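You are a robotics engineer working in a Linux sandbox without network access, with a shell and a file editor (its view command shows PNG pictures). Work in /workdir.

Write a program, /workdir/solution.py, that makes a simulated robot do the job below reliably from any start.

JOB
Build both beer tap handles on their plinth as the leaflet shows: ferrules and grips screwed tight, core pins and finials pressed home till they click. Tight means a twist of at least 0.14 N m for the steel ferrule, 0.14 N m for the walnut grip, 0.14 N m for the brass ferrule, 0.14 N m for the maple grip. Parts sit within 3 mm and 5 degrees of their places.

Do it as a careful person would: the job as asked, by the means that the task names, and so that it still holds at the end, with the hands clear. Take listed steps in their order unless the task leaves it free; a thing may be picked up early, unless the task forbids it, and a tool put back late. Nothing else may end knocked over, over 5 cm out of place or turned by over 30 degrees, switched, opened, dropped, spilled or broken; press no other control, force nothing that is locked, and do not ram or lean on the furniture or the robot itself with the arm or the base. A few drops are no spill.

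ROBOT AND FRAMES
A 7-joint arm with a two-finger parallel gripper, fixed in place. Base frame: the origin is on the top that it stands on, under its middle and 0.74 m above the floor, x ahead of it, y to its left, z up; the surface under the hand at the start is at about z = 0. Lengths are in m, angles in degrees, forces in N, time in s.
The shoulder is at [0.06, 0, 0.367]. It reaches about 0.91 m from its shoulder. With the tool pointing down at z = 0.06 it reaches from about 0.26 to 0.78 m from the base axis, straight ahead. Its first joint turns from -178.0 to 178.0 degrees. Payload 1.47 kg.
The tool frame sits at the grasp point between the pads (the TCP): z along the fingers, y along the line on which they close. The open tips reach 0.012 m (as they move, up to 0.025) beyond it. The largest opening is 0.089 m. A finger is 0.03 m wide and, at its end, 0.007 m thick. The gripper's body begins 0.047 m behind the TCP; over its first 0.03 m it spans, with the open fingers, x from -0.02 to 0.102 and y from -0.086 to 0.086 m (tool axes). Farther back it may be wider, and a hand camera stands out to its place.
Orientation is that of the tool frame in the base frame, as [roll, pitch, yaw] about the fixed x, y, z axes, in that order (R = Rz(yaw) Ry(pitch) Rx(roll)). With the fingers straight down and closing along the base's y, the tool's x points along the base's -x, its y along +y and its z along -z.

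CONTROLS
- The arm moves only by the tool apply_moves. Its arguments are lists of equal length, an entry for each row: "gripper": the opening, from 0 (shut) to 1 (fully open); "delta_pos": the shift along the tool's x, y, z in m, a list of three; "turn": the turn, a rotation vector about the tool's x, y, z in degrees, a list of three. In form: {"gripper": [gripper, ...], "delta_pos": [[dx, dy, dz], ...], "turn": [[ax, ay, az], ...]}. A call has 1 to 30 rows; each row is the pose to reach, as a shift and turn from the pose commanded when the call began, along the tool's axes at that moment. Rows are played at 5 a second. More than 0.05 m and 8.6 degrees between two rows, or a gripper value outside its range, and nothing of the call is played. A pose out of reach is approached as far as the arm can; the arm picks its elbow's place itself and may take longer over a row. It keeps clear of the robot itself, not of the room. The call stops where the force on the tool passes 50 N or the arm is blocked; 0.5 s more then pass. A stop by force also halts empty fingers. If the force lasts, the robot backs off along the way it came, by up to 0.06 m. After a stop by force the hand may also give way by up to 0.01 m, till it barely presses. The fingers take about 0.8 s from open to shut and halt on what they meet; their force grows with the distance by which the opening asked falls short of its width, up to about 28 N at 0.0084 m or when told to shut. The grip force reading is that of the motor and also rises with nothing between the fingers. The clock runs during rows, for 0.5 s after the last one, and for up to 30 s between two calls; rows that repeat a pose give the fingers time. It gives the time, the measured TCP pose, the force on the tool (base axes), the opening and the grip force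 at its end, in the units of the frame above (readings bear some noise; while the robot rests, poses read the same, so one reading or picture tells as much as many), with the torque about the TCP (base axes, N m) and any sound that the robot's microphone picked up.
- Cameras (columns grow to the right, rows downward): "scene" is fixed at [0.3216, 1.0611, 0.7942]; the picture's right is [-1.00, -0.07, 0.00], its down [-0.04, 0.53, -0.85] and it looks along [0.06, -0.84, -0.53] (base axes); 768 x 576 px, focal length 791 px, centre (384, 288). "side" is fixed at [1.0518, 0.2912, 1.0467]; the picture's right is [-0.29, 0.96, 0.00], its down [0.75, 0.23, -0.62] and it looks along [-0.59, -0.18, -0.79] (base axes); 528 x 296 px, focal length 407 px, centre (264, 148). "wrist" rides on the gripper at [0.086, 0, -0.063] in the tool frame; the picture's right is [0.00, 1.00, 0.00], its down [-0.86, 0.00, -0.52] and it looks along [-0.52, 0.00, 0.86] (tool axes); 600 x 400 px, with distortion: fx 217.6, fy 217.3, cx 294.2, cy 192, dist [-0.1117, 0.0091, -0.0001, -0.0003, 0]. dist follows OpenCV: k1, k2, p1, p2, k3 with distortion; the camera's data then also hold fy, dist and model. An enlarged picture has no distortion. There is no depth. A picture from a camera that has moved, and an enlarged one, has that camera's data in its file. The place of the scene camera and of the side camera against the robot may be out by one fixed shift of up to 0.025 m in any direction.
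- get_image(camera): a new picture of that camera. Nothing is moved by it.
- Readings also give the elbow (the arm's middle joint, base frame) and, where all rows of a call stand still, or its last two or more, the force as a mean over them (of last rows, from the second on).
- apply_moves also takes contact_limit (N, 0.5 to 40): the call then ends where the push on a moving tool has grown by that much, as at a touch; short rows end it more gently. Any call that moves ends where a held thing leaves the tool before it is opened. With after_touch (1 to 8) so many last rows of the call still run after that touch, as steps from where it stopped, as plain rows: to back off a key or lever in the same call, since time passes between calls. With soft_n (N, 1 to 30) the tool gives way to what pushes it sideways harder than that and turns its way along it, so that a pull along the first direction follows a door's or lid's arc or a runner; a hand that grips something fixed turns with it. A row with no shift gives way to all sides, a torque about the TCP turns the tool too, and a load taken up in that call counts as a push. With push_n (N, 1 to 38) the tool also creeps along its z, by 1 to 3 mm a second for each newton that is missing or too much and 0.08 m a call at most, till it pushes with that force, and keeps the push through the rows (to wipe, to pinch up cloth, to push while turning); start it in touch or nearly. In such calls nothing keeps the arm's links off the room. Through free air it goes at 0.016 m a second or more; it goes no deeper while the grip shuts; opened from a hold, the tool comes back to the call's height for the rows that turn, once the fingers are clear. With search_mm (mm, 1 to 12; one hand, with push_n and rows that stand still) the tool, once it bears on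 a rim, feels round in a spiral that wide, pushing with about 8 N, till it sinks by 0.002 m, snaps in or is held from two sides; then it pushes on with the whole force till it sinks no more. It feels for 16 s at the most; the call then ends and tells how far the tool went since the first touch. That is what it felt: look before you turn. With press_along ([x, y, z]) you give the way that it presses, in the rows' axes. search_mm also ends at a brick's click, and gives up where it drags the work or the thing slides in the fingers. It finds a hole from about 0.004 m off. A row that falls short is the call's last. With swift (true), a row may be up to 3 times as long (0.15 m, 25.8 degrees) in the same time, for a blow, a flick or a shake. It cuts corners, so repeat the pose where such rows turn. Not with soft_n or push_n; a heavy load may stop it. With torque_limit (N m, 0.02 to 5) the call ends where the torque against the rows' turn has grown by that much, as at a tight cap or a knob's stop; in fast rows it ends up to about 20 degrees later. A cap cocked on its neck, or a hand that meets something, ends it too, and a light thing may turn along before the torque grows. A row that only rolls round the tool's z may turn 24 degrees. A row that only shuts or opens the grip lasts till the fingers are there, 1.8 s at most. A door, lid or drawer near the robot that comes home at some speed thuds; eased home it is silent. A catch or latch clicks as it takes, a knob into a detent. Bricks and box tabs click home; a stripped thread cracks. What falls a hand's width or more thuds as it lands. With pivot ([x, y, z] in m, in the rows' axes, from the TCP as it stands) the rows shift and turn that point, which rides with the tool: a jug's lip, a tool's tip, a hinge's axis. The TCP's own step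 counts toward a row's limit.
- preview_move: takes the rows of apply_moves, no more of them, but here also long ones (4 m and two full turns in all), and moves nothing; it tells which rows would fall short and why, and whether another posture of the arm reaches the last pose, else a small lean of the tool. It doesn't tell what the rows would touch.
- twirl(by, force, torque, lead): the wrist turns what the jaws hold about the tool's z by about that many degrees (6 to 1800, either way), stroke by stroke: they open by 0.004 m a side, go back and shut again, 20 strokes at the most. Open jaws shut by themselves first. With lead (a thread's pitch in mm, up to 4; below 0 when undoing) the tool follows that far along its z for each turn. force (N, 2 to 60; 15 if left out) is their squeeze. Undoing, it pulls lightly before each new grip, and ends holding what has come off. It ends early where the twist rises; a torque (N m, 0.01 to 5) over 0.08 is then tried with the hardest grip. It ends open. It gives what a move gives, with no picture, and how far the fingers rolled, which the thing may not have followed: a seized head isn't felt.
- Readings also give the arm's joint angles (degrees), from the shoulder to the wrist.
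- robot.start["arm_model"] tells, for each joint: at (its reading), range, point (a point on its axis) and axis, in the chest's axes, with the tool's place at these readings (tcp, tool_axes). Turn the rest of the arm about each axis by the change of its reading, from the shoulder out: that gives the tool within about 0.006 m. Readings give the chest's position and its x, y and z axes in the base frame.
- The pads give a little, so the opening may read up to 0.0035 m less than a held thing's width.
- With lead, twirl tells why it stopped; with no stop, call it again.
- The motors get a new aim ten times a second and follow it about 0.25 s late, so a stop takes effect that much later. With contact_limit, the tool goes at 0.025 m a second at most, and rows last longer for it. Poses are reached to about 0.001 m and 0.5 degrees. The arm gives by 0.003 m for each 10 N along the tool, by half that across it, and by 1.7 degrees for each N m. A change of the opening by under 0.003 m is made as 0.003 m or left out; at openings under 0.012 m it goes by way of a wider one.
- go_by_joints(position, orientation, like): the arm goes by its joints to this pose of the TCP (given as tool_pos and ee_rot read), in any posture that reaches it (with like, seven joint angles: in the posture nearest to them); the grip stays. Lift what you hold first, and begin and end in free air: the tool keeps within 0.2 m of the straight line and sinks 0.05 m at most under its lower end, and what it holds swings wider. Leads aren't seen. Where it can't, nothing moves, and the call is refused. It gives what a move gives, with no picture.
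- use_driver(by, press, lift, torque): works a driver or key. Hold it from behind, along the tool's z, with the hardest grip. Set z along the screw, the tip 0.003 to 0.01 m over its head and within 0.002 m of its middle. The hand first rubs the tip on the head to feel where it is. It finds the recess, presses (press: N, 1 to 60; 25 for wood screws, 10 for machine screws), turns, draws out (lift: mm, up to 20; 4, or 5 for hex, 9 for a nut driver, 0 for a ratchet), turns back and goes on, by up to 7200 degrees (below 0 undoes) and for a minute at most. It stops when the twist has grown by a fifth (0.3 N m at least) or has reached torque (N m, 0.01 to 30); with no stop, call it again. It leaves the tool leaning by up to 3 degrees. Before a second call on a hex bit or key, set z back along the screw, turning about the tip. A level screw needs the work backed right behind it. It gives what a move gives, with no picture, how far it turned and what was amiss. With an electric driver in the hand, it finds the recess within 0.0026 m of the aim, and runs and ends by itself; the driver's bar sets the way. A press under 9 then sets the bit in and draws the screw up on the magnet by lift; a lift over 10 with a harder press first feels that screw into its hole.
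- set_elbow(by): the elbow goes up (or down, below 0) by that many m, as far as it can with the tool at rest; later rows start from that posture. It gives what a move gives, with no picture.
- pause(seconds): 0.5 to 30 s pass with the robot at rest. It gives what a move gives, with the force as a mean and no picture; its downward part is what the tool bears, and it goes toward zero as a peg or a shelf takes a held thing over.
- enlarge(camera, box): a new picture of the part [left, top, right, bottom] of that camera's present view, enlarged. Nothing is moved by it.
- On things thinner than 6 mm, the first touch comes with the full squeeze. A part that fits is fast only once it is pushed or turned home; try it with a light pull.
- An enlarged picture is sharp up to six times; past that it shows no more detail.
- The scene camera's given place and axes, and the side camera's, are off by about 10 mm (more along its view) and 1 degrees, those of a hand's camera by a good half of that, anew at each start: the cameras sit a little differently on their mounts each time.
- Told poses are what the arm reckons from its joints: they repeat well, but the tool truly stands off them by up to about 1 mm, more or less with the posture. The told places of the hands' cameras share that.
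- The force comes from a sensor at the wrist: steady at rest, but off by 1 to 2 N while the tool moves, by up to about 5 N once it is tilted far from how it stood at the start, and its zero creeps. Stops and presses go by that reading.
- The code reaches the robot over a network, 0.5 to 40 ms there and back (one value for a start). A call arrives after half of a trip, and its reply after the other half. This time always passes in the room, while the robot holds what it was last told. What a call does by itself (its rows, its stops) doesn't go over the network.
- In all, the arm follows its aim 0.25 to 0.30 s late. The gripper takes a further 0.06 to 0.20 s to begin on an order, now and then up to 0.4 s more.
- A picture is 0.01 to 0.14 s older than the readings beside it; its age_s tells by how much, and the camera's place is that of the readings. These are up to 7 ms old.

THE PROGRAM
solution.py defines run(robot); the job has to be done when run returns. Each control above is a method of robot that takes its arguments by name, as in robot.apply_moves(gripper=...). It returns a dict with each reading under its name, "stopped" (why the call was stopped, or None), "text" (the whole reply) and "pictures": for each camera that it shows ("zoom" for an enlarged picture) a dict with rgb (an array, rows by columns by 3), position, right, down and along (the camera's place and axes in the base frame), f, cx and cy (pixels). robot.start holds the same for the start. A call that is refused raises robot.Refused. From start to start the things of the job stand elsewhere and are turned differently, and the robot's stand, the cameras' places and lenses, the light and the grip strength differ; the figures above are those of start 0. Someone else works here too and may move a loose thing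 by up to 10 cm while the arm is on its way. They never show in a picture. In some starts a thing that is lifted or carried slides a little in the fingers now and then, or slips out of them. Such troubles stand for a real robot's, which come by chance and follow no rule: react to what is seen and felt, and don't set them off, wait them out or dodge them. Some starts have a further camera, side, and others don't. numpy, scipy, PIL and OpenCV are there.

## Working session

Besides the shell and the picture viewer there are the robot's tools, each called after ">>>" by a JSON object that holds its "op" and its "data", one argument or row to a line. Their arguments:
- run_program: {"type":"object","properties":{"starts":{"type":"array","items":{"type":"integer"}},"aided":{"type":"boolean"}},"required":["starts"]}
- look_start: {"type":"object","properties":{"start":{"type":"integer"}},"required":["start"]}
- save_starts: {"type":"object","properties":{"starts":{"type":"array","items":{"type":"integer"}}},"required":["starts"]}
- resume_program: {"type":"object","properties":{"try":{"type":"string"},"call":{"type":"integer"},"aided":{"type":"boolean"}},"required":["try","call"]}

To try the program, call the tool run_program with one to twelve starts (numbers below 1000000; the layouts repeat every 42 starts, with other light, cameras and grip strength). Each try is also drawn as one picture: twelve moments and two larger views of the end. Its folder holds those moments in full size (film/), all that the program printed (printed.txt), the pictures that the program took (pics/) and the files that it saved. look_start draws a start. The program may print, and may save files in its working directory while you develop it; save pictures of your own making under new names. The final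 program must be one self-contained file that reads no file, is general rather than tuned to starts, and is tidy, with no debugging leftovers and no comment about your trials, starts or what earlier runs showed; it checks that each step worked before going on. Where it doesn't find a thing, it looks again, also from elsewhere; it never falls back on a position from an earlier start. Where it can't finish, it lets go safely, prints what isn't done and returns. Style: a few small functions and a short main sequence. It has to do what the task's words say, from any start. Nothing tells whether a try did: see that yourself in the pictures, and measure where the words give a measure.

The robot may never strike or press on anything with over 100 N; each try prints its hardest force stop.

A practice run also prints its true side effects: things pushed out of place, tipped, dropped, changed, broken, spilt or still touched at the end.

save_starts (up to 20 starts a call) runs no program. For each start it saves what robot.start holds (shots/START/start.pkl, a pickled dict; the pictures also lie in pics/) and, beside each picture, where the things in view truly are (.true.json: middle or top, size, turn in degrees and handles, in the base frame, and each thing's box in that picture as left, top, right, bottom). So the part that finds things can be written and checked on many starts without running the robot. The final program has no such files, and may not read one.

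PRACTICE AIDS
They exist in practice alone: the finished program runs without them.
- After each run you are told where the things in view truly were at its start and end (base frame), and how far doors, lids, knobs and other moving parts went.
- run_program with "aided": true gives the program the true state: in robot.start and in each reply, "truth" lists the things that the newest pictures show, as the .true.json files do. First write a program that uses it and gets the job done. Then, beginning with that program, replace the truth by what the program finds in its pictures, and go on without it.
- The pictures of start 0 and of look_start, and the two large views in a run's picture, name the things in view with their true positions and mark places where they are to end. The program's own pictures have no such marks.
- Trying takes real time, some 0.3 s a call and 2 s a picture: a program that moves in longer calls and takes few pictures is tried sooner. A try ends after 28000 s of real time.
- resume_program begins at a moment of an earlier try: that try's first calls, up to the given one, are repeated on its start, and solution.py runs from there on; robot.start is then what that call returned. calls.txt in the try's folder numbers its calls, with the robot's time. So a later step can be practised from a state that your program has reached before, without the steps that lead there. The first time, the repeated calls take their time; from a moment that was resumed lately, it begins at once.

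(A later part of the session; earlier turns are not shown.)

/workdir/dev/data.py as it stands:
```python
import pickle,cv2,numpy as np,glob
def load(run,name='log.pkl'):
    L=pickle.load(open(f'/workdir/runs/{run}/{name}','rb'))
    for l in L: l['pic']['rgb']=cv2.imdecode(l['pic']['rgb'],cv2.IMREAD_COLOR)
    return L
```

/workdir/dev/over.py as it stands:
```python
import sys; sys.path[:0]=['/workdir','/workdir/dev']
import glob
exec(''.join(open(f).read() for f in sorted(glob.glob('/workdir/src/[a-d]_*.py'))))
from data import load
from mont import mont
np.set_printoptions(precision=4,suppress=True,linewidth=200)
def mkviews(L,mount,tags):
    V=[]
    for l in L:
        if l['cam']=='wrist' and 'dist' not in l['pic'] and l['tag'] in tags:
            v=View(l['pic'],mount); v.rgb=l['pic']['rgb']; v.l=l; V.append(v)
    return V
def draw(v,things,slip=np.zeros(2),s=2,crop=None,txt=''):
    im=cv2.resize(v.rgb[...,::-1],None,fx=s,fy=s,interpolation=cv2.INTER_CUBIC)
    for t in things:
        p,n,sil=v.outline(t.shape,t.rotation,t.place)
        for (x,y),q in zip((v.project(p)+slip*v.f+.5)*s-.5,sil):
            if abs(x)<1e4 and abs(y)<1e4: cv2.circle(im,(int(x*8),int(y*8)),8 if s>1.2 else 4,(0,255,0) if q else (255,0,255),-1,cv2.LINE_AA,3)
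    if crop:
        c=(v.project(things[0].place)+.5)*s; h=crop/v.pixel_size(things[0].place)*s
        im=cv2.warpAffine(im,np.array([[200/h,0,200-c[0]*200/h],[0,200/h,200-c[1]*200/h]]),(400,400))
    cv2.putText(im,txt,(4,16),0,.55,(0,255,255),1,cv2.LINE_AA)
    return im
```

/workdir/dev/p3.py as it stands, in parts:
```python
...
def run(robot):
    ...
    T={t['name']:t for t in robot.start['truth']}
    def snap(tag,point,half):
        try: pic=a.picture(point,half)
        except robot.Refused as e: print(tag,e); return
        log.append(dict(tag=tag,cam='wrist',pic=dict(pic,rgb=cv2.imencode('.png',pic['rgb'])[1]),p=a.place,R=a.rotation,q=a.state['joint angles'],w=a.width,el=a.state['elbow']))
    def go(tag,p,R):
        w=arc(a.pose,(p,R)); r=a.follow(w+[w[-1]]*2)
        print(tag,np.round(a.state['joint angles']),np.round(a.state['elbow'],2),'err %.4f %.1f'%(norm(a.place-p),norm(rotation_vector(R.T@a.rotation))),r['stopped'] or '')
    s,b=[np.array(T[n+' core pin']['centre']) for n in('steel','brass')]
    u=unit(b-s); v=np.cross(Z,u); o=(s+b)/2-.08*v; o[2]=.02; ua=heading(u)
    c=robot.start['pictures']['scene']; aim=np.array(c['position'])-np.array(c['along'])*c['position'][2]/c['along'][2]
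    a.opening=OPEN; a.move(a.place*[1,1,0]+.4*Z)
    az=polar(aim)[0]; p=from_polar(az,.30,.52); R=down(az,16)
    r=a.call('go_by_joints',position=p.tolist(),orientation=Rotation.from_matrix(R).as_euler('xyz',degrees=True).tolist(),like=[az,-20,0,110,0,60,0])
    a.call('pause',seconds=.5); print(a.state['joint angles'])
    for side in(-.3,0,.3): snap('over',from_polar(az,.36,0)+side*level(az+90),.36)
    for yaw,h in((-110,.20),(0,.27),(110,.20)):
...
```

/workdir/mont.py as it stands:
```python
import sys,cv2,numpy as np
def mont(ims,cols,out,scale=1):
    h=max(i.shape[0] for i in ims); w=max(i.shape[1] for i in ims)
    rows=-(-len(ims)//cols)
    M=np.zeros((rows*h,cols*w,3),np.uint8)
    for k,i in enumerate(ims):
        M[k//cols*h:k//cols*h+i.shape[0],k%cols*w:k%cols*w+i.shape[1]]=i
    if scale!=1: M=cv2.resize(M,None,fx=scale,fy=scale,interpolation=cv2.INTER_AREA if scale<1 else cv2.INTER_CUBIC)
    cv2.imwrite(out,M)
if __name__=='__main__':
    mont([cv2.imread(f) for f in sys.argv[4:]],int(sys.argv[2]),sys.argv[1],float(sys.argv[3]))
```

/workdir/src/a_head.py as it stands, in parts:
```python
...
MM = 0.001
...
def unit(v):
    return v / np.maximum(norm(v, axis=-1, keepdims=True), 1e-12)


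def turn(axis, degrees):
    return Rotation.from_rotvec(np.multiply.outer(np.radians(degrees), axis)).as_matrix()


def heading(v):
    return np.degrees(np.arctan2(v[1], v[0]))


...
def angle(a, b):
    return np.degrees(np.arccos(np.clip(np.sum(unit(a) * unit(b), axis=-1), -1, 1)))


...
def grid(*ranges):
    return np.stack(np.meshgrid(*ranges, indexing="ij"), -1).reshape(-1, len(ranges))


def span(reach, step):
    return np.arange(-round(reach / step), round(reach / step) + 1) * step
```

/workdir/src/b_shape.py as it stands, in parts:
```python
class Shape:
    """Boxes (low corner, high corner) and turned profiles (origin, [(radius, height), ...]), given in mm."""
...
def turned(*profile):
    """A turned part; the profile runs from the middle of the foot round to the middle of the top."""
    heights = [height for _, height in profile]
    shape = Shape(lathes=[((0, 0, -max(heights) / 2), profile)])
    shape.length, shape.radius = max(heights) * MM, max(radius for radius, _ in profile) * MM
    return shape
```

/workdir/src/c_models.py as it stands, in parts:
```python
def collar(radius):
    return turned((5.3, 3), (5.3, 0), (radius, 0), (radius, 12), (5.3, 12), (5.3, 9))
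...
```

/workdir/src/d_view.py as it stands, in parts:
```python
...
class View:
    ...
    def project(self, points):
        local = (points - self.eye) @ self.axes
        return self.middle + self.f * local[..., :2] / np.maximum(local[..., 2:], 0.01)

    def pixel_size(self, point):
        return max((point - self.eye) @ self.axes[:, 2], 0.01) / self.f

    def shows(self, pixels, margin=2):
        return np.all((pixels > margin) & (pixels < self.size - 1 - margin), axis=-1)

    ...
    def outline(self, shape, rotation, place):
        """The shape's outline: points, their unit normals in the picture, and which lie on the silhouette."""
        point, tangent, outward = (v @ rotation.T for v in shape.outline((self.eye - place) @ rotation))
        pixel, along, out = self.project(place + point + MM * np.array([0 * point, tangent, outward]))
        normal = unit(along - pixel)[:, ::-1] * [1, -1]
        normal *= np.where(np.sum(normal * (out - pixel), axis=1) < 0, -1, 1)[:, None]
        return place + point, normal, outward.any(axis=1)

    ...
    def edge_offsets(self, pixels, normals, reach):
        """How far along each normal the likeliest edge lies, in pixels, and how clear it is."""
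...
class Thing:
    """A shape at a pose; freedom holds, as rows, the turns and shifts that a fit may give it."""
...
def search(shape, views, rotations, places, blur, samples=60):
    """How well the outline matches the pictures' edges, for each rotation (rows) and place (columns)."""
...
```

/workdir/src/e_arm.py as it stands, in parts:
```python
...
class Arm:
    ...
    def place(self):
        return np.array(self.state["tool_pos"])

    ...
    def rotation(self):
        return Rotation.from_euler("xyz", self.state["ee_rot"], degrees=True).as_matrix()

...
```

View /workdir/v/a.png

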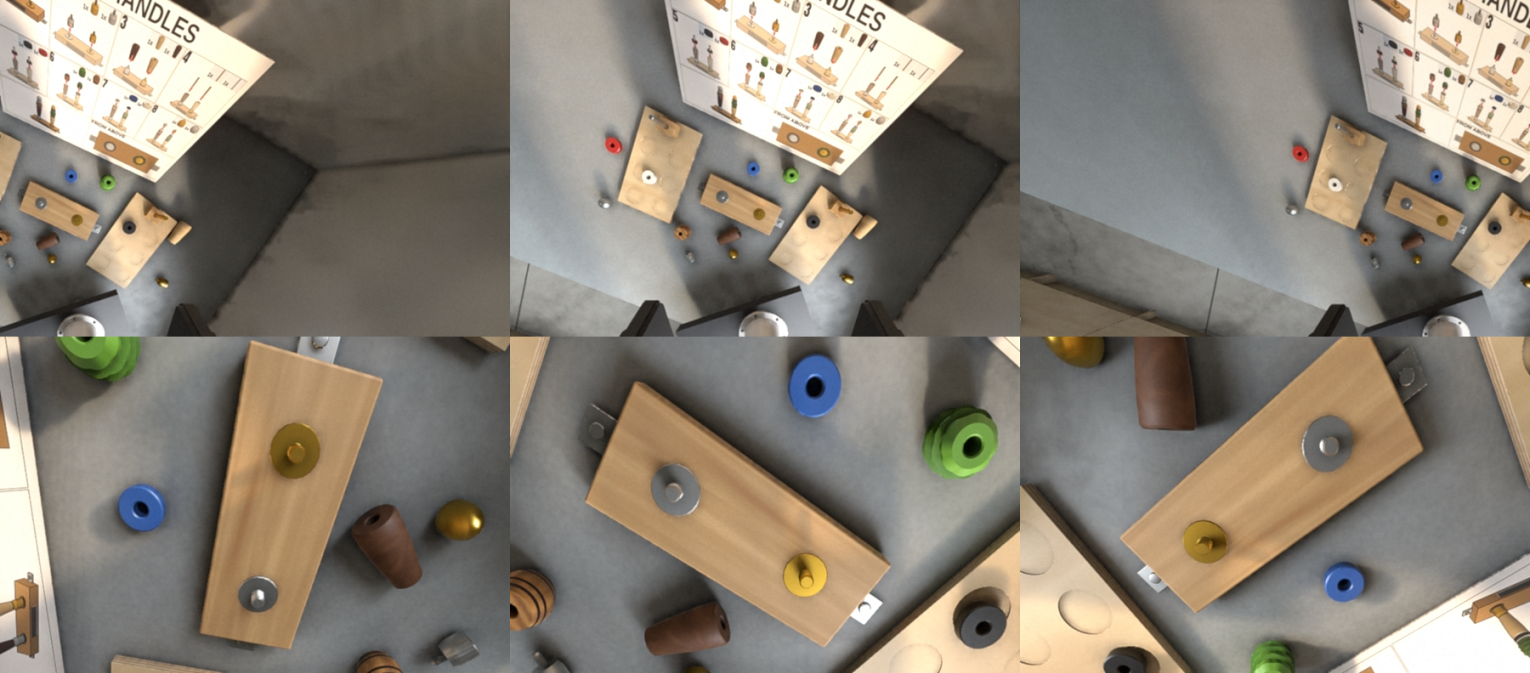

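View /workdir/v/b.png

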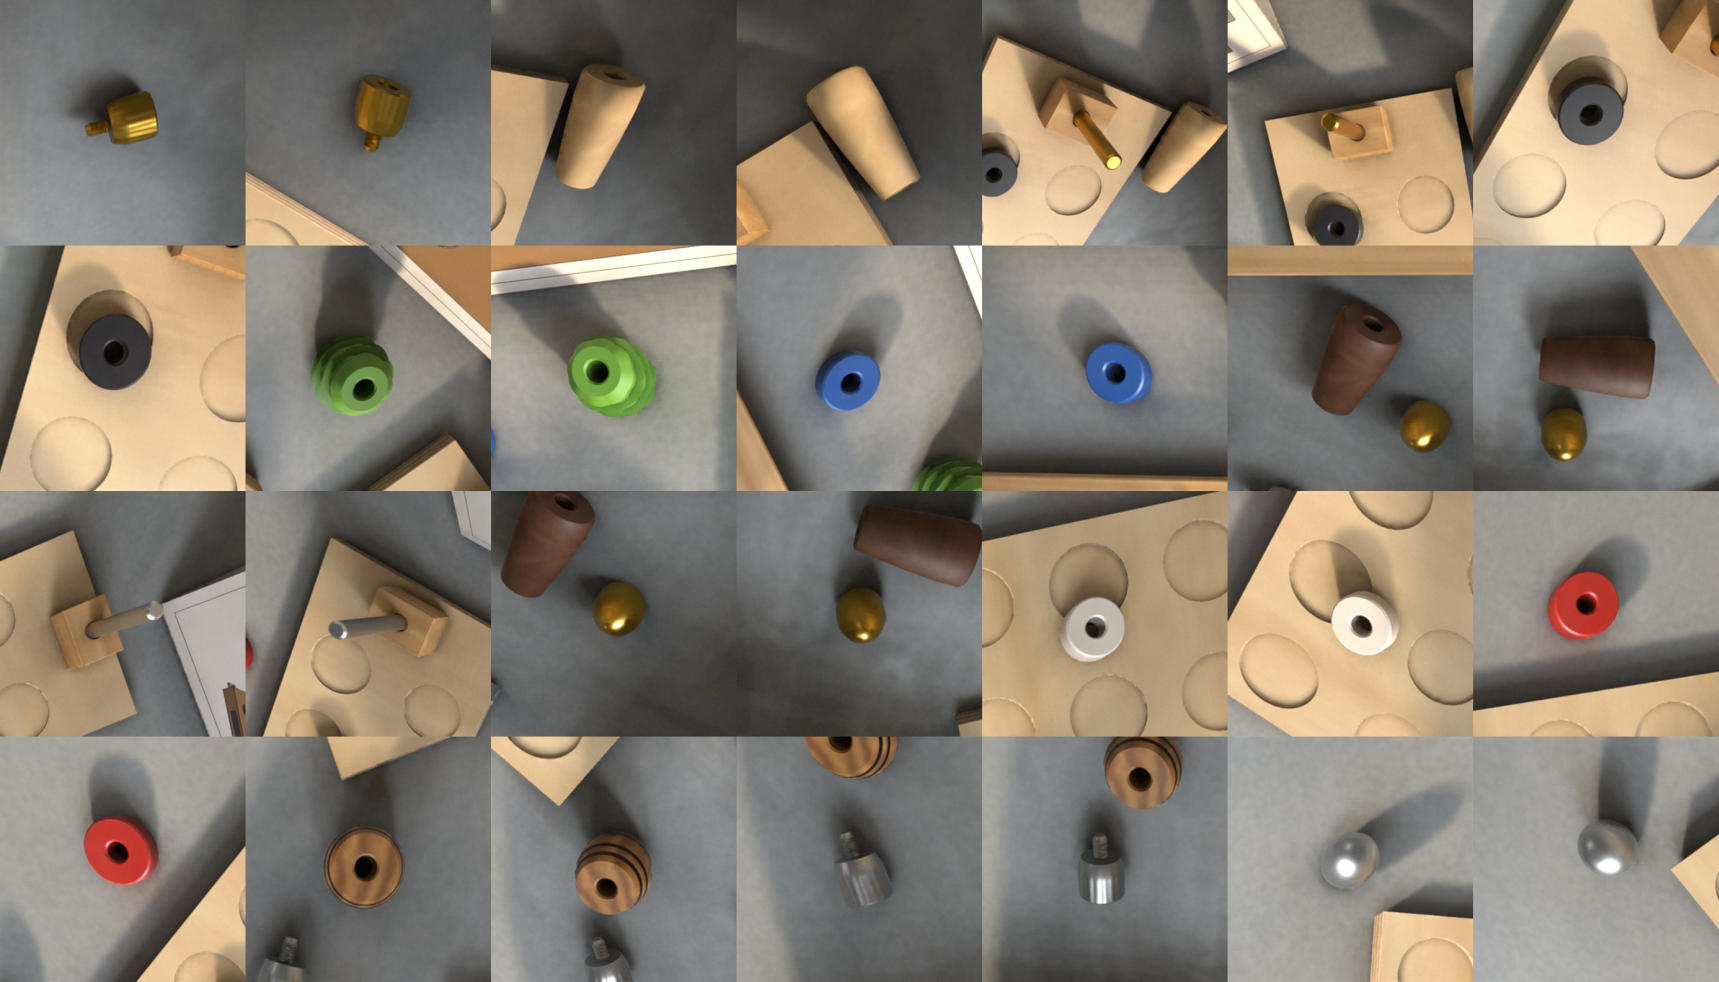

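```bash
cd /workdir; cat > dev/dims.py <<'E'
from over import *
from scipy.spatial import cKDTree
from scipy.optimize import least_squares
def targets(thing,view,slip,reach):
    p,n,_=view.outline(thing.shape,thing.rotation,thing.place); px=view.project(p)+slip*view.f
    size=view.pixel_size(thing.place); r=max(reach*MM/size,1.5); ok=view.shows(px,r+3)
    if ok.sum()<5: return None
    off,cl=view.edge_offsets(px[ok],n[ok],r)
    return px[ok]+off[:,None]*n[ok]-slip*view.f,n[ok],cl/(1+(2*off/r)**2),size
def dist(shape,thing,view,tg):
    p,n,_=view.outline(shape,thing.rotation,thing.place); px=view.project(p)
    f=lambda q,m:np.c_[q,4*(m[:,0]**2-m[:,1]**2),8*m[:,0]*m[:,1]]
    i=cKDTree(f(px,n)).query(f(tg[0],tg[1]))[1]
    return np.sum((tg[0]-px[i])*n[i],1)*np.sign(np.sum(n[i]*tg[1],1))*tg[3]/MM
def refine(make,par,free,groups,reach,calibrate=False,damp=.5):
    "groups: list of (thing, other things, views)"
    A=np.eye(len(free))*damp; b=np.zeros(len(free)); s0=make(**par); ss=[make(**dict(par,**{k:par[k]+.3})) for k in free]
    for t,others,V in groups:
        t.shape=s0; sl=fit([t]+others,V,[reach]*3,calibrate); t.slips=sl
        for v,s in zip(V,sl):
            tg=targets(t,v,s,reach)
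            if tg is None: continue
            d0=dist(s0,t,v,tg); J=np.clip(np.array([(dist(x,t,v,tg)-d0)/.3 for x in ss]).T,-1.5,1.5)
            A+=J.T@(J*tg[2][:,None]); b-=J.T@(d0*tg[2])
    for k,d in zip(free,np.linalg.solve(A,b)): par[k]+=np.clip(1.5*d,-1.5,1.5)
    return par
def truth_of(L): return {t['name']:t for t in L[0]['truth']}
def mk_plinth(L,W,H,D,rd,hd,rs,hs,tl,tw):
    stud=[(0,0),(rd,0),(rd,hd),(rs,hd),(rs,hs-1),(rs-1,hs),(0,hs)]
    return Shape([((-L/2,-W/2,0),(L/2,W/2,H)),((L/2,-tw/2,0),(L/2+tl,tw/2,2)),((-L/2-tl,-tw/2,0),(-L/2,tw/2,2))],[((s*D/2,0,H),stud) for s in(-1,1)],step=2)
def mk_rack(L=240,W=140,H=14,bx=18,by=14,bh=40):
    return Shape([((-W/2,-L/2,0),(W/2,L/2,H)),((-bx,98-by,H),(bx,98+by,bh))],step=3)
def start_things(L,pl,rk):
    T=truth_of(L); s,b=[np.array(T[n+' core pin']['centre']) for n in('steel','brass')]
    u=unit(b-s); o=(s+b)/2-.08*np.cross(Z,u); o[2]=0
    racks=[]
    for n,p in(('barrel',s),('hop',b)):
        if n+' handle rack' in T:
            c=np.array(T[n+' handle rack']['centre'])*[1,1,0]; racks.append(Thing(n,rk,c,turn(Z,heading(p-c)-90),ON_BENCH))
    return o,heading(u),racks
E
cat > dev/f1.py <<'E'
from dims import *
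import time,pickle
par=dict(L=200,W=80,H=24,D=110,rd=16,hd=1.5,rs=4.7,hs=13,tl=17,tw=22); rp=dict(L=240,W=140,H=14,bx=18,by=14,bh=40)
G=[]
for run in('007_start9','007_start30'):
    L=load(run); mount=np.zeros(6); V=mkviews(L,mount,['plinth','survey']); pl=mk_plinth(**par)
    o,ua,racks=start_things(L,pl,mk_rack(**rp))
    rots=turn(Z,ua+span(12,3)); places=o+grid(span(.06,.005),span(.06,.005),[0])
    S=search(pl,V[:3],rots,places,.004); i,j=np.unravel_index(S.argmax(),S.shape); print(S.max(),places[j]-o)
    t=Thing('plinth',pl,places[j],rots[i],ON_BENCH); t0=time.time()
    for reach in (8,5,3,2): fit([t]+racks,V,[reach]*3,True); print(mount,t.place,t.score,time.time()-t0)
    G.append((t,racks,V))
for it in range(8):
    refine(mk_plinth,par,list(par),G,2.5 if it<4 else 1.5,True); print({k:round(float(v),1) for k,v in par.items()},G[0][2][0].mount,G[0][0].score)
for it in range(4):
    refine(mk_rack,rp,list(rp),[(r,[],V) for t,R,V in G for r in R],3 if it<2 else 2); print({k:round(float(v),1) for k,v in rp.items()})
mont([draw(v,[t]+R,s,1.25) for t,R,V in G for v,s in list(zip(V,t.slips))[:3]][:4],2,'v/a.png')
E
cd dev; cd ..; PYTHONPATH=dev python3 dev/f1.py
```

```text
Traceback (most recent call last):
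  File "/workdir/dev/f1.py", line 1, in <module>
    from dims import *
  File "/workdir/dev/dims.py", line 1, in <module>
    from over import *
  File "/workdir/dev/over.py", line 3, in <module>
    exec(''.join(open(f).read() for f in sorted(glob.glob('/workdir/src/[a-d]_*.py'))))
    ~~~~^^^^^^^^^^^^^^^^^^^^^^^^^^^^^^^^^^^^^^^^^^^^^^^^^^^^^^^^^^^^^^^^^^^^^^^^^^^^^^^
  File "<string>", line 8, in <module>
ModuleNotFoundError: No module named 'cv2'
```

View /workdir/v/a.png

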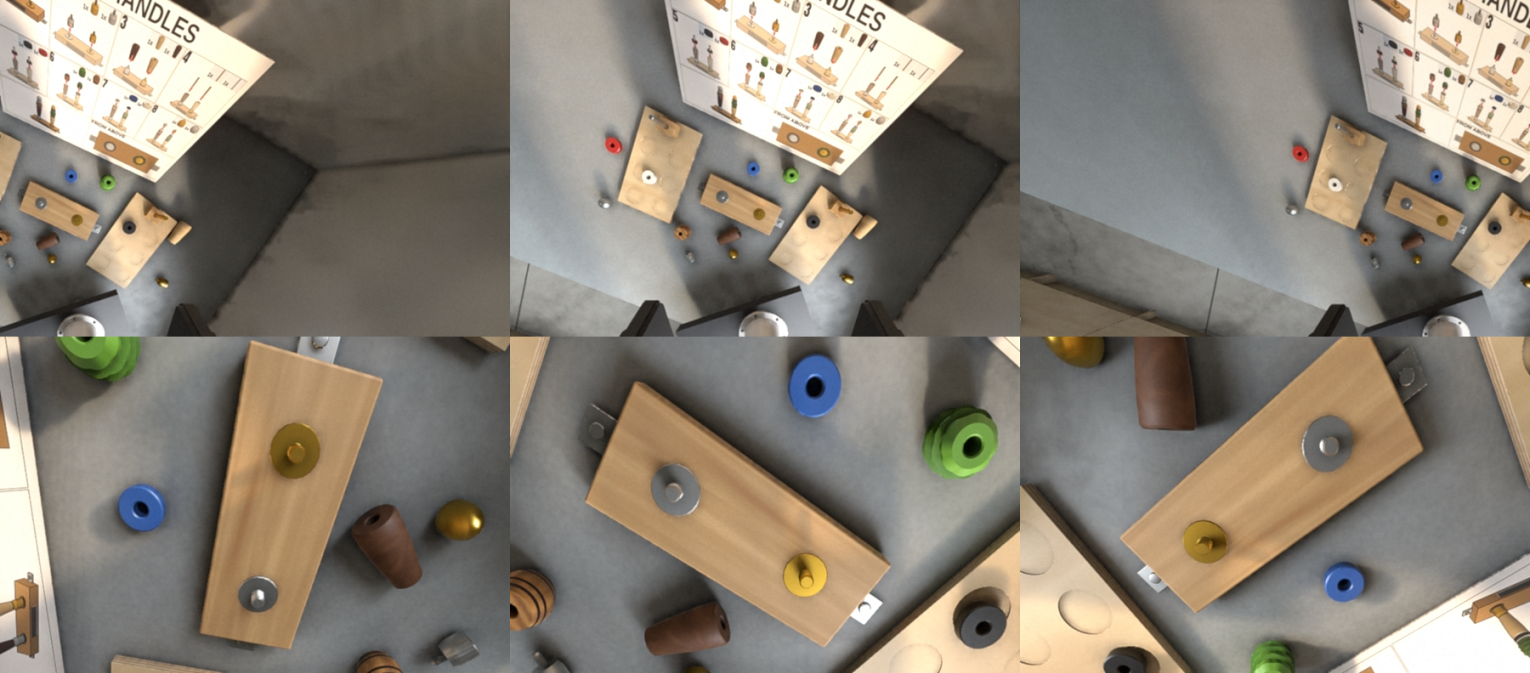

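```bash
cd /workdir; python3 dev/f1.py
```

```text
0.6279989373747004 [-0.01   0.015  0.   ]
[-0.0025  0.0048 -0.0003  0.0003 -0.0001  0.001 ] [ 0.3784 -0.0548  0.    ] 0.47270216392394565 0.2875077724456787
[-0.0036  0.0056  0.0004  0.0001 -0.0004  0.001 ] [ 0.3783 -0.0548  0.    ] 0.47708066647209846 0.5037519931793213
[-0.0043  0.0062  0.001  -0.0001 -0.0005  0.001 ] [ 0.3781 -0.0549  0.    ] 0.48225839652317476 0.6741130352020264
[-0.0051  0.0069  0.0018 -0.0003 -0.0005  0.0006] [ 0.3781 -0.0549  0.    ] 0.488375858378171 0.8371689319610596
0.41514271158010846 [ 0.01  -0.025  0.   ]
[ 0.0019 -0.0024 -0.0001  0.0004 -0.003  -0.0002] [0.4183 0.3044 0.    ] 0.2998743698721311 0.29352378845214844
[ 0.0035 -0.0043 -0.0036  0.0012 -0.0042 -0.002 ] [0.4189 0.3054 0.    ] 0.3719593082345977 0.4647226333618164
[ 0.003  -0.0042 -0.0044  0.0011 -0.0051 -0.0029] [0.4194 0.3058 0.    ] 0.41741667699804136 0.6260740756988525
[ 0.0031 -0.0033 -0.0068  0.0008 -0.0054 -0.0038] [0.4197 0.3057 0.    ] 0.47219891561850436 0.7831597328186035
{'L': 199.8, 'W': 79.6, 'H': 23.1, 'D': 108.5, 'rd': 15.7, 'hd': 3.0, 'rs': 4.8, 'hs': 14.5, 'tl': 17.2, 'tw': 22.8} [-0.0053  0.0068  0.0017 -0.0002 -0.0006  0.0008] 0.4857338606113591
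{'L': 199.6, 'W': 79.5, 'H': 22.6, 'D': 107.0, 'rd': 15.6, 'hd': 3.9, 'rs': 5.0, 'hs': 15.9, 'tl': 17.3, 'tw': 23.3} [-0.0057  0.0054  0.0008  0.0002 -0.0011  0.0016] 0.5258611419381102
{'L': 199.5, 'W': 79.5, 'H': 22.1, 'D': 105.8, 'rd': 15.5, 'hd': 4.1, 'rs': 5.1, 'hs': 17.1, 'tl': 17.4, 'tw': 23.4} [-0.0058  0.0047  0.0001  0.0005 -0.0014  0.0019] 0.5599722632217733
{'L': 199.4, 'W': 79.5, 'H': 21.8, 'D': 104.9, 'rd': 15.4, 'hd': 3.3, 'rs': 5.2, 'hs': 17.9, 'tl': 17.5, 'tw': 23.5} [-0.0058  0.0043 -0.0003  0.0006 -0.0016  0.0021] 0.5906563897608275
{'L': 199.4, 'W': 79.5, 'H': 21.7, 'D': 104.6, 'rd': 15.4, 'hd': 3.1, 'rs': 5.3, 'hs': 18.4, 'tl': 17.6, 'tw': 23.5} [-0.0058  0.004  -0.0003  0.0008 -0.0017  0.0021] 0.6166857040695883
{'L': 199.3, 'W': 79.5, 'H': 21.5, 'D': 104.4, 'rd': 15.4, 'hd': 2.9, 'rs': 5.3, 'hs': 19.0, 'tl': 17.6, 'tw': 23.5} [-0.0055  0.0039 -0.0003  0.0007 -0.0016  0.0022] 0.6255311778222181
{'L': 199.3, 'W': 79.5, 'H': 21.4, 'D': 104.3, 'rd': 15.4, 'hd': 2.9, 'rs': 5.3, 'hs': 19.5, 'tl': 17.7, 'tw': 23.5} [-0.0054  0.0039 -0.0003  0.0008 -0.0016  0.0024] 0.6273207205722312
{'L': 199.3, 'W': 79.5, 'H': 21.2, 'D': 104.2, 'rd': 15.4, 'hd': 3.0, 'rs': 5.3, 'hs': 19.8, 'tl': 17.8, 'tw': 23.5} [-0.0053  0.0038 -0.0003  0.0008 -0.0016  0.0025] 0.6285956563670123
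{'L': 240.4, 'W': 140.4, 'H': 13.8, 'bx': 19.5, 'by': 15.2, 'bh': 39.7}
{'L': 240.6, 'W': 140.6, 'H': 13.6, 'bx': 19.8, 'by': 14.9, 'bh': 39.5}
{'L': 240.7, 'W': 140.7, 'H': 13.4, 'bx': 19.8, 'by': 14.9, 'bh': 39.4}
{'L': 240.8, 'W': 140.8, 'H': 13.2, 'bx': 19.8, 'by': 14.9, 'bh': 39.3}
```

```bash
cd /workdir; cat >> dev/f1.py <<'E'
for it in range(16):
    refine(mk_plinth,par,list(par),G,1.5,True)
    if it%4==3: print({k:round(float(v),1) for k,v in par.items()},G[0][2][0].mount,G[1][2][0].mount,G[0][0].score)
ims=[]
for t,R,V in G:
    for v,s in list(zip(V,t.slips))[:3]:
        for sg in(-1,1):
            c=Thing('',t.shape,t.at(np.array([sg*.052,0,.028])),t.rotation); im=draw(v,[t],s,6)
            cc=(v.project(c.place)+.5)*6; ims.append(cv2.getRectSubPix(im,(400,400),tuple(map(float,cc))))
    print(t.slips*1000)
mont(ims,4,'v/b.png')
E
python3 dev/f1.py | tail -36
```

```text
{'L': 240.7, 'W': 140.7, 'H': 13.4, 'bx': 19.8, 'by': 14.9, 'bh': 39.4}
{'L': 240.8, 'W': 140.8, 'H': 13.2, 'bx': 19.8, 'by': 14.9, 'bh': 39.3}
{'L': 199.6, 'W': 79.7, 'H': 20.8, 'D': 104.2, 'rd': 15.4, 'hd': 3.1, 'rs': 5.2, 'hs': 20.9, 'tl': 17.8, 'tw': 23.6} [-0.0048  0.0036 -0.0007  0.0008 -0.0015  0.0025] [ 0.0027  0.0003 -0.0066 -0.0002 -0.0071 -0.0018] 0.6328323555853886
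{'L': 199.6, 'W': 79.7, 'H': 20.6, 'D': 104.3, 'rd': 15.4, 'hd': 3.1, 'rs': 5.3, 'hs': 21.1, 'tl': 18.1, 'tw': 23.6} [-0.0047  0.0035 -0.0008  0.0008 -0.0015  0.0026] [ 0.0026  0.0004 -0.0065 -0.0003 -0.0072 -0.0018] 0.6337945340184256
{'L': 199.7, 'W': 79.7, 'H': 20.6, 'D': 104.3, 'rd': 15.4, 'hd': 3.2, 'rs': 5.3, 'hs': 21.1, 'tl': 18.5, 'tw': 23.5} [-0.0047  0.0035 -0.0008  0.0008 -0.0015  0.0026] [ 0.0026  0.0004 -0.0065 -0.0003 -0.0072 -0.0018] 0.6346206673989864
{'L': 199.7, 'W': 79.7, 'H': 20.6, 'D': 104.3, 'rd': 15.4, 'hd': 3.2, 'rs': 5.3, 'hs': 21.1, 'tl': 19.5, 'tw': 23.5} [-0.0046  0.0035 -0.0008  0.0009 -0.0015  0.0026] [ 0.0026  0.0005 -0.0065 -0.0003 -0.0072 -0.0018] 0.6333453589463162
[[ 0.4091  0.6492]
 [-0.8324 -0.565 ]
 [ 0.3788 -0.7654]
 [ 0.1856 -0.2496]
 [-0.1564  0.0946]
 [ 0.3403 -0.0218]
 [ 0.4843  0.7277]
 [ 0.4277  0.1591]
 [ 0.1292  0.1397]
 [-0.0913  0.0686]
 [ 0.277   0.4732]
 [-0.4879 -0.1505]
 [-0.6907 -0.0795]
 [ 0.4693  0.2323]
 [ 0.1119  0.4573]]
[[-0.2239 -0.5983]
 [-0.7545 -0.5792]
 [ 0.0372 -0.0957]
 [-0.0506 -0.1424]
 [ 1.2481  0.2919]
 [-0.4246  0.6013]
 [ 0.2231  0.1932]
 [ 0.2375  0.7048]
 [-0.6406  0.602 ]
 [-0.3562 -0.0123]
 [-0.4011  0.7692]
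 [-0.5756 -0.1408]
 [ 0.3819 -0.4911]
 [ 0.      0.    ]
 [ 0.8672 -0.3055]]
```

View /workdir/v/b.png

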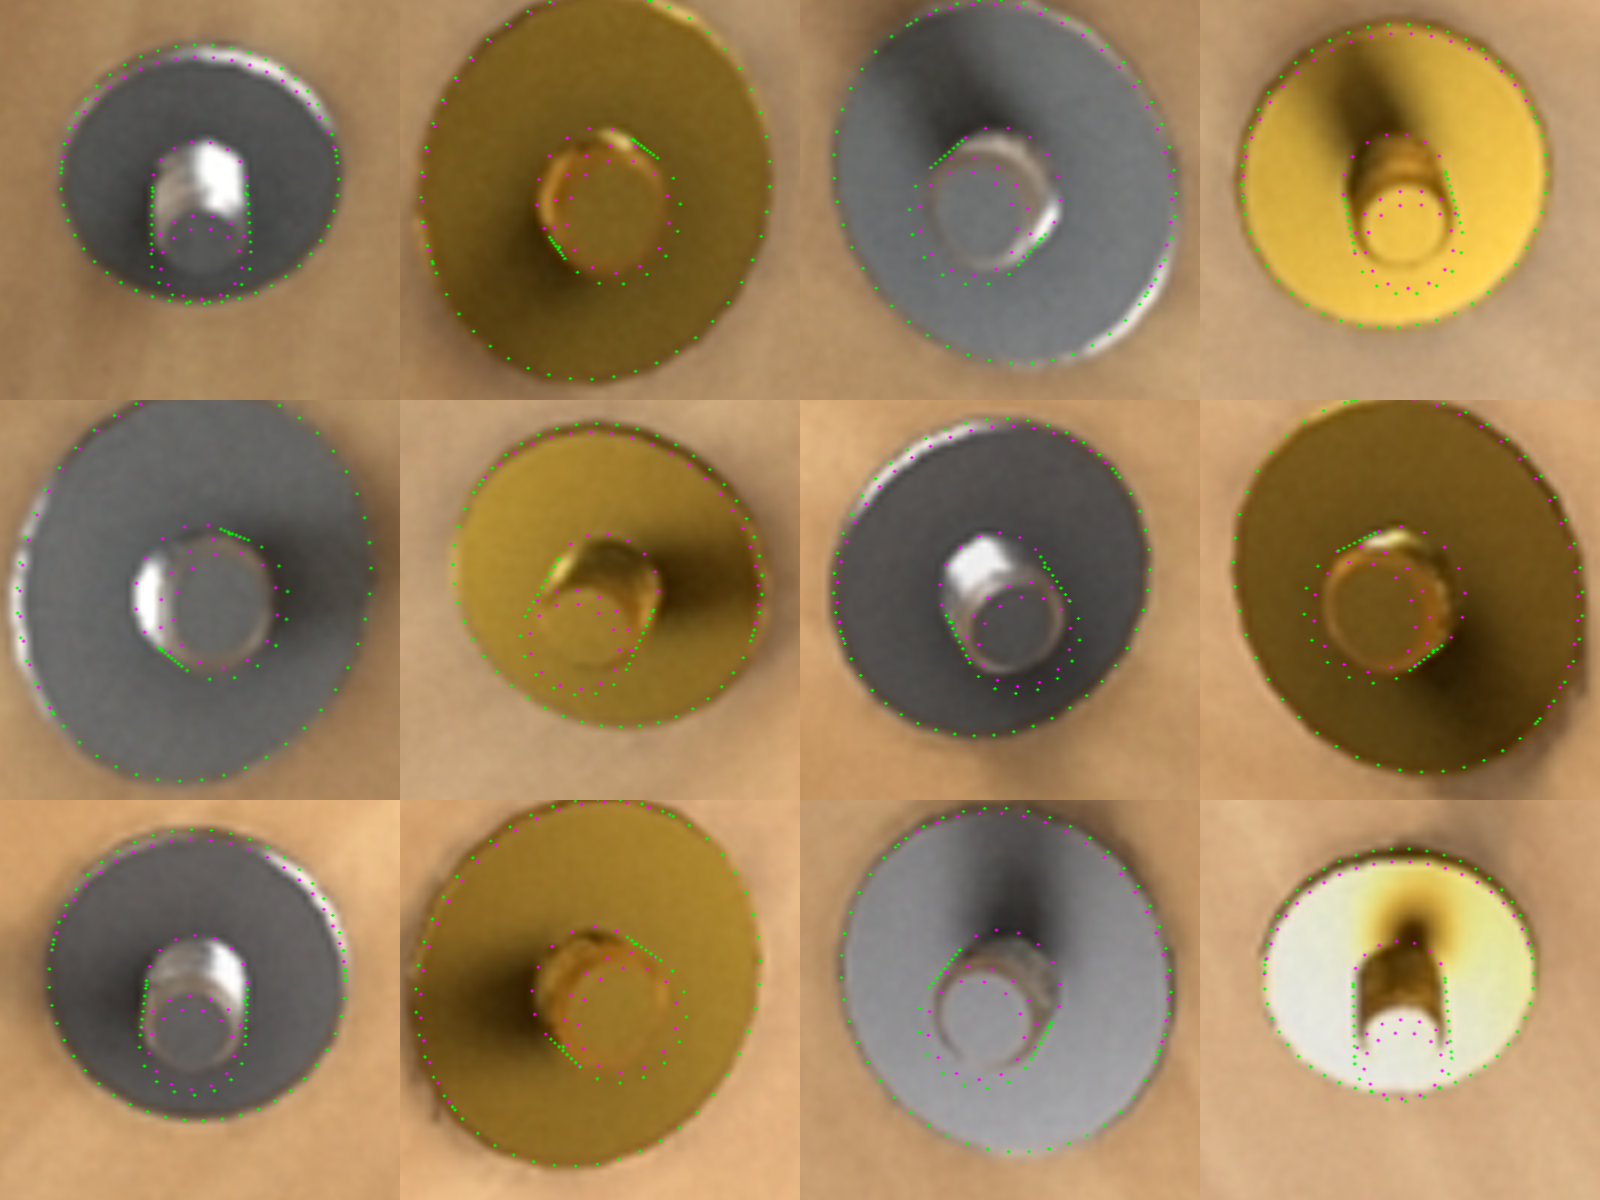

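```bash
cd /workdir; cat > dev/f2.py <<'E'
from dims import *
import pickle
pl=mk_plinth(L=199.6,W=79.7,H=21,D=104.2,rd=15.3,hd=3,rs=4.8,hs=17,tl=20,tw=23.5); rk=mk_rack(240.4,140.4,13.6,19.8,14.9,39.5)
M={}
for run in('007_start9','007_start30','006_start0','006_start17'):
    L=load(run); mount=np.zeros(6); V=mkviews(L,mount,['plinth','survey'])
    o,ua,racks=start_things(L,pl,rk)
    rots=turn(Z,ua+span(12,3)); places=o+grid(span(.06,.005),span(.06,.005),[0])
    S=search(pl,V,rots,places,.005); i,j=np.unravel_index(S.argmax(),S.shape)
    t=Thing('plinth',pl,places[j],rots[i],ON_BENCH); r0=[r.place.copy() for r in racks]
    for reach in (8,6,4,3,2,1.5): sl=fit([t]+racks,V,[reach]*4,True)
    print(run,mount,t.place,heading(t.rotation[:,0]),round(t.score,2),[(r.place-p)*1000 for r,p in zip(racks,r0)])
    M[run]=mount
    T=truth_of(L)
    for n,r in(('red',18),('black',18),('white',16),('blue',16)):
        n+=' collar'; W=mkviews(L,mount,[n])
        if not W or n not in T or T[n]['tilt']>8: continue
        c=Thing(n,collar(r),np.array(T[n]['centre']),np.eye(3)); sl=fit([c],W,[3,3,2,2,1.5,1,1,1])
        print('   ',n,(c.place-T[n]['centre'])*1000,round(angle(c.axis,Z),1),T[n]['tilt'],round(c.score,2),sl.ravel()*1000)
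pickle.dump(M,open('dev/mounts.pkl','wb'))
ims=[]
for n in('wooden hop cone','brass finial','steel finial','wooden barrel'):
    for run in M:
        ims+=[l['pic']['rgb'][88:308,190:410,::-1] for l in load(run) if l['tag']==n]
mont(ims,8,'v/b.png')
E
python3 dev/f2.py
```

```text
007_start9 [-0.0046  0.0037 -0.0006  0.0008 -0.0015  0.0025] [ 0.3786 -0.0545  0.    ] -135.06257657956576 0.65 [array([-0.2153,  0.3613,  0.    ])]
    red collar [-0.7564  0.4476 -1.8605] 6.0 0 0.73 [ 0.9274 -0.482  -0.4934  0.6718]
    black collar [-1.7756 -0.2006 -3.5333] 4.9 4 0.83 [ 0.0239  1.3209 -0.1869 -1.3044]
    white collar [-1.3378  0.1007 -1.31  ] 0.6 0 0.8 [ 0.2776  0.1388 -0.333   0.0645]
    blue collar [-0.3388  0.6111 -2.1152] 4.3 0 0.79 [ 0.5578  0.4312 -0.8416  0.0533]
007_start30 [ 0.0029  0.0002 -0.0068 -0.0002 -0.007  -0.0018] [0.4203 0.3055 0.    ] -0.06940755313141955 0.66 [array([ 0.3182, -1.4054,  0.    ])]
    red collar [ 0.038  -0.5116 -2.2339] 0.9 0 0.81 [-0.2211 -1.0224 -0.1193  0.983 ]
    black collar [-0.3459 -0.896  -1.0503] 3.7 0 0.75 [ 1.073  -0.2592 -0.8452  0.6197]
    white collar [-0.6951 -0.9273 -1.5178] 2.1 0 0.8 [-0.1615  0.4034  0.5521  0.0453]
    blue collar [-0.0563 -1.9102 -2.5989] 4.2 0 0.82 [-0.6721  0.5255  0.7991 -0.5452]
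006_start0 [ 0.002   0.0024 -0.0046 -0.0036  0.0006 -0.0074] [ 0.344  -0.0918  0.    ] -135.2072212501524 0.63 [array([ 0.7787, -2.0068,  0.    ])]
    red collar [ 0.9422 -1.2119 -2.7398] 3.1 0 0.83 [ 0.8805 -1.1088  0.1023  1.068 ]
    black collar [ -5.8251  -1.6266 -10.0685] 4.4 0 0.83 [ 0.007  -0.0089]
    white collar [ 0.384  -1.8023 -1.7172] 5.9 6 0.84 [-0.0188 -0.8557  0.5799  0.4332]
    blue collar [-3.9113 -1.1148 -7.9061] 4.2 0 0.84 [-0.0211 -0.0106]
006_start17 [ 0.008   0.0009  0.0025 -0.0036  0.0025 -0.0117] [ 0.3057 -0.4205  0.    ] -90.01663986036776 0.65 [array([-1.046 , -0.2446,  0.    ])]
    red collar [-1.1275 -0.2344 -1.4634] 4.0 0 0.72 [-0.801   0.0033  0.4967  0.5361]
    black collar [-1.2649 -0.0909 -1.7779] 0.9 0 0.75 [ 0.3347  0.6431 -0.6362 -0.485 ]
    white collar [-1.3445  1.2214 -3.9631] 4.2 0 0.69 [-0.0154 -0.034 ]
    blue collar [-1.655  -0.294  -1.5518] 0.4 0 0.8 [ 0.3021  0.4933 -0.5672 -0.3955]
```

View /workdir/v/b.png

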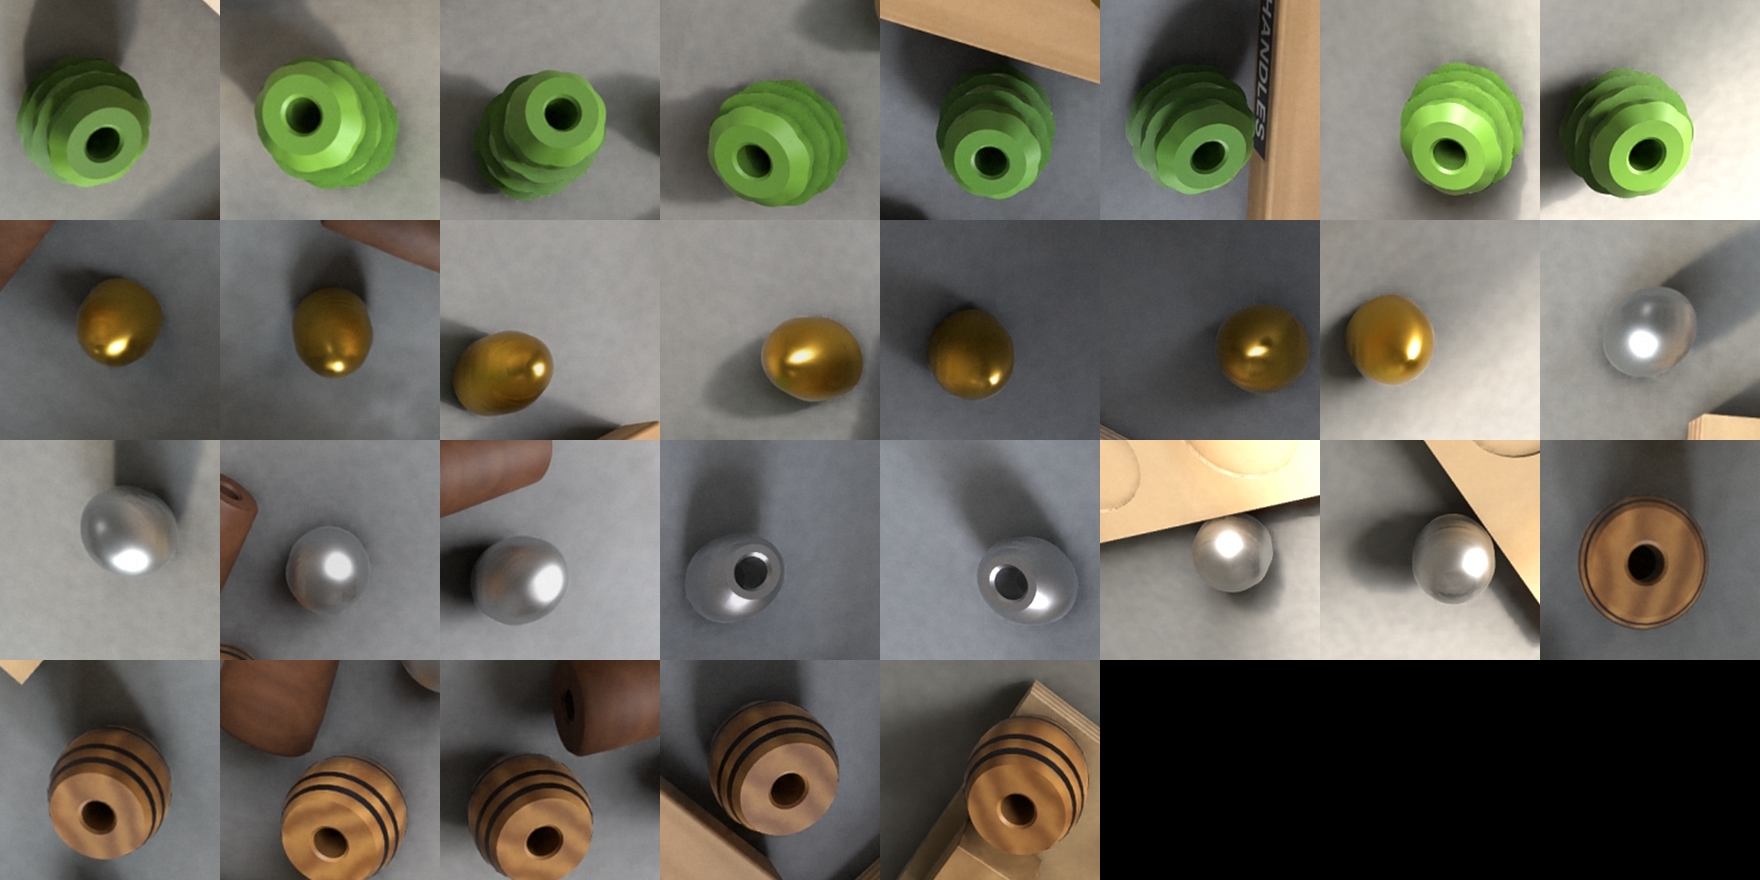

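```bash
cd /workdir; cat > dev/f3.py <<'E'
from dims import *
import pickle
M=pickle.load(open('dev/mounts.pkl','rb'))
def col(r,b,h): return turned((h,3),(h,0),(r-b,0),(r,b),(r,12-b),(r-b,12),(h,12),(h,9))
def fer(r0,r1,h1,r2,h2,rs,hole): return turned((hole,3),(hole,0),(r0,0),(r1,1.2),(r1,h1),(r2,h2),(rs,h2),(rs,36),(rs-1,37),(0,37))
def grip(a,b,c,d,e,f,g,h0,h1): return turned((h0,3),(h0,0),(a,0),(b,10),(c,25),(d,40),(e,50),(f,57),(g,62),(h1,62),(h1,59))
def barrel(a,b,c,d,h): return turned((h,3),(h,0),(a,0),(b,6),(c,14),(d,21),(c,28),(b,36),(a,42),(h,42),(h,39))
def hop(a,b,c,d,e,ha,hb,hc,hd,h): return turned((h,3),(h,0),(a-3,0),(a,ha),(b-3,hb-1),(b,hb),(c-3,hc-1),(c,hc),(d-3,hd-1),(d,hd),(e,42),(h,42),(h,39))
def ball(r,hc,f,h):
    return turned((h,3),(h,0),(f,0),*[(r*np.cos(a),hc+r*np.sin(a)*((29-hc)/r if a>0 else 1)) for a in np.radians([-45,-30,-15,0,15,30,45,60,75])],(0,29))
def acorn(f,a,b,c,d,e,g,h): return turned((h,3),(h,0),(f,0),(a,4),(b,9),(c,14),(d,20),(e,25),(g,29.5),(0,32))
S={'big collar':(col,dict(r=18,b=.8,h=5.6),['red collar','black collar']),'small collar':(col,dict(r=16,b=.8,h=5.6),['white collar','blue collar']),
'ferrule':(fer,dict(r0=12,r1=13,h1=17,r2=10.5,h2=25,rs=4,hole=5),['steel ferrule','brass ferrule']),
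'grip':(grip,dict(a=11,b=12.3,c=14.2,d=16.2,e=17,f=16.8,g=15.5,h0=4.3,h1=5.3),['walnut grip','maple grip']),
'barrel':(barrel,dict(a=15.5,b=17.8,c=19.5,d=20,h=5.6),['wooden barrel']),
'hop':(hop,dict(a=18,b=20.3,c=19.5,d=17,e=11.5,ha=4,hb=14,hc=24,hd=33,h=5.6),['wooden hop cone']),
'ball':(ball,dict(r=14.5,hc=13.5,f=8,h=5.3),['steel finial']),
'acorn':(acorn,dict(f=9,a=12.5,b=14,c=13.8,d=12,e=9,g=5,h=5.3),['brass finial'])}
Ls={r:load(r) for r in M}
ims=[]
for k,(mk,par,names) in S.items():
    G=[]
    for run,L in Ls.items():
        T=truth_of(L)
        for n in names:
            W=mkviews(L,M[run],[n])
            if len(W)<2 or n not in T: continue
            sh=mk(**par); c=np.array(T[n]['centre']); R=np.eye(3); fr=np.eye(6)[[3,4]]
            if T[n]['tilt']>2:
                rots=turn(Z,np.arange(0,360,6))@turn(Y,T[n]['tilt']); P=c+grid(span(.003,.001),span(.003,.001),[0])
                sc=search(sh,W,rots,P,.0012); i,j=np.unravel_index(sc.argmax(),sc.shape); R=rots[i]; c=P[j]; fr=np.eye(6)[[2,3,4]]
            t=Thing(n,sh,c,R,fr); t.truth=T[n]; G.append((t,[],W))
    for it in range(8): refine(mk,par,list(par),G,2 if it<3 else 1.2)
    print(k,{a:round(float(b),1) for a,b in par.items()},[round(t.score,2) for t,_,_ in G],np.round([norm(t.place-t.truth['centre'])*1000 for t,_,_ in G],1))
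    for t,_,W in (G[0],G[-2]):
        ims+=[draw(v,[t],s,3,.034 if k!='grip' else .045,k) for v,s in zip(W,t.slips)]
mont(ims,8,'v/b.png',.6)
E
python3 dev/f3.py
```

```text
big collar {'r': 18.7, 'b': 1.7, 'h': 6.2} [np.float64(0.64), np.float64(0.61), np.float64(0.61), np.float64(0.67), np.float64(0.63), np.float64(0.66), np.float64(0.65)] [0.9 1.5 0.7 0.8 1.6 1.5 1.3]
small collar {'r': 16.5, 'b': 1.7, 'h': 5.3} [np.float64(0.71), np.float64(0.67), np.float64(0.65), np.float64(0.72), np.float64(0.73), np.float64(0.65)] [1.3 0.8 1.2 1.6 2.  1.6]
ferrule {'r0': 12.4, 'r1': 13.0, 'h1': 16.7, 'r2': 10.8, 'h2': 24.2, 'rs': 3.4, 'hole': 6.2} [np.float64(0.54), np.float64(0.59), np.float64(0.49), np.float64(0.59), np.float64(0.52), np.float64(0.63)] [0.6 1.  0.8 1.2 2.1 1.7]
grip {'a': 11.3, 'b': 13.1, 'c': 14.9, 'd': 16.4, 'e': 16.9, 'f': 17.1, 'g': 15.5, 'h0': 5.3, 'h1': 5.9} [np.float64(0.81), np.float64(0.79), np.float64(0.81), np.float64(0.85), np.float64(0.79)] [1.2 0.7 0.5 1.2 1.9]
barrel {'a': 15.5, 'b': 17.5, 'c': 19.5, 'd': 19.6, 'h': 5.2} [np.float64(0.82), np.float64(0.8)] [0.7 0.4]
hop {'a': 19.6, 'b': 20.6, 'c': 19.9, 'd': 16.6, 'e': 12.1, 'ha': 9.2, 'hb': 18.3, 'hc': 26.4, 'hd': 36.4, 'h': 6.0} [np.float64(0.7), np.float64(0.71), np.float64(0.68), np.float64(0.72)] [1.2 1.  1.6 1.1]
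ball {'r': 15.0, 'hc': 13.3, 'f': 9.0, 'h': 6.1} [np.float64(0.61), np.float64(0.69), np.float64(0.69), np.float64(0.76)] [1.1 0.8 3.4 0.9]
acorn {'f': 9.0, 'a': 14.1, 'b': 13.8, 'c': 13.5, 'd': 12.0, 'e': 9.8, 'g': 5.0, 'h': 5.3} [np.float64(0.84), np.float64(0.83), np.float64(0.84)] [1.2 1.1 1.1]
```

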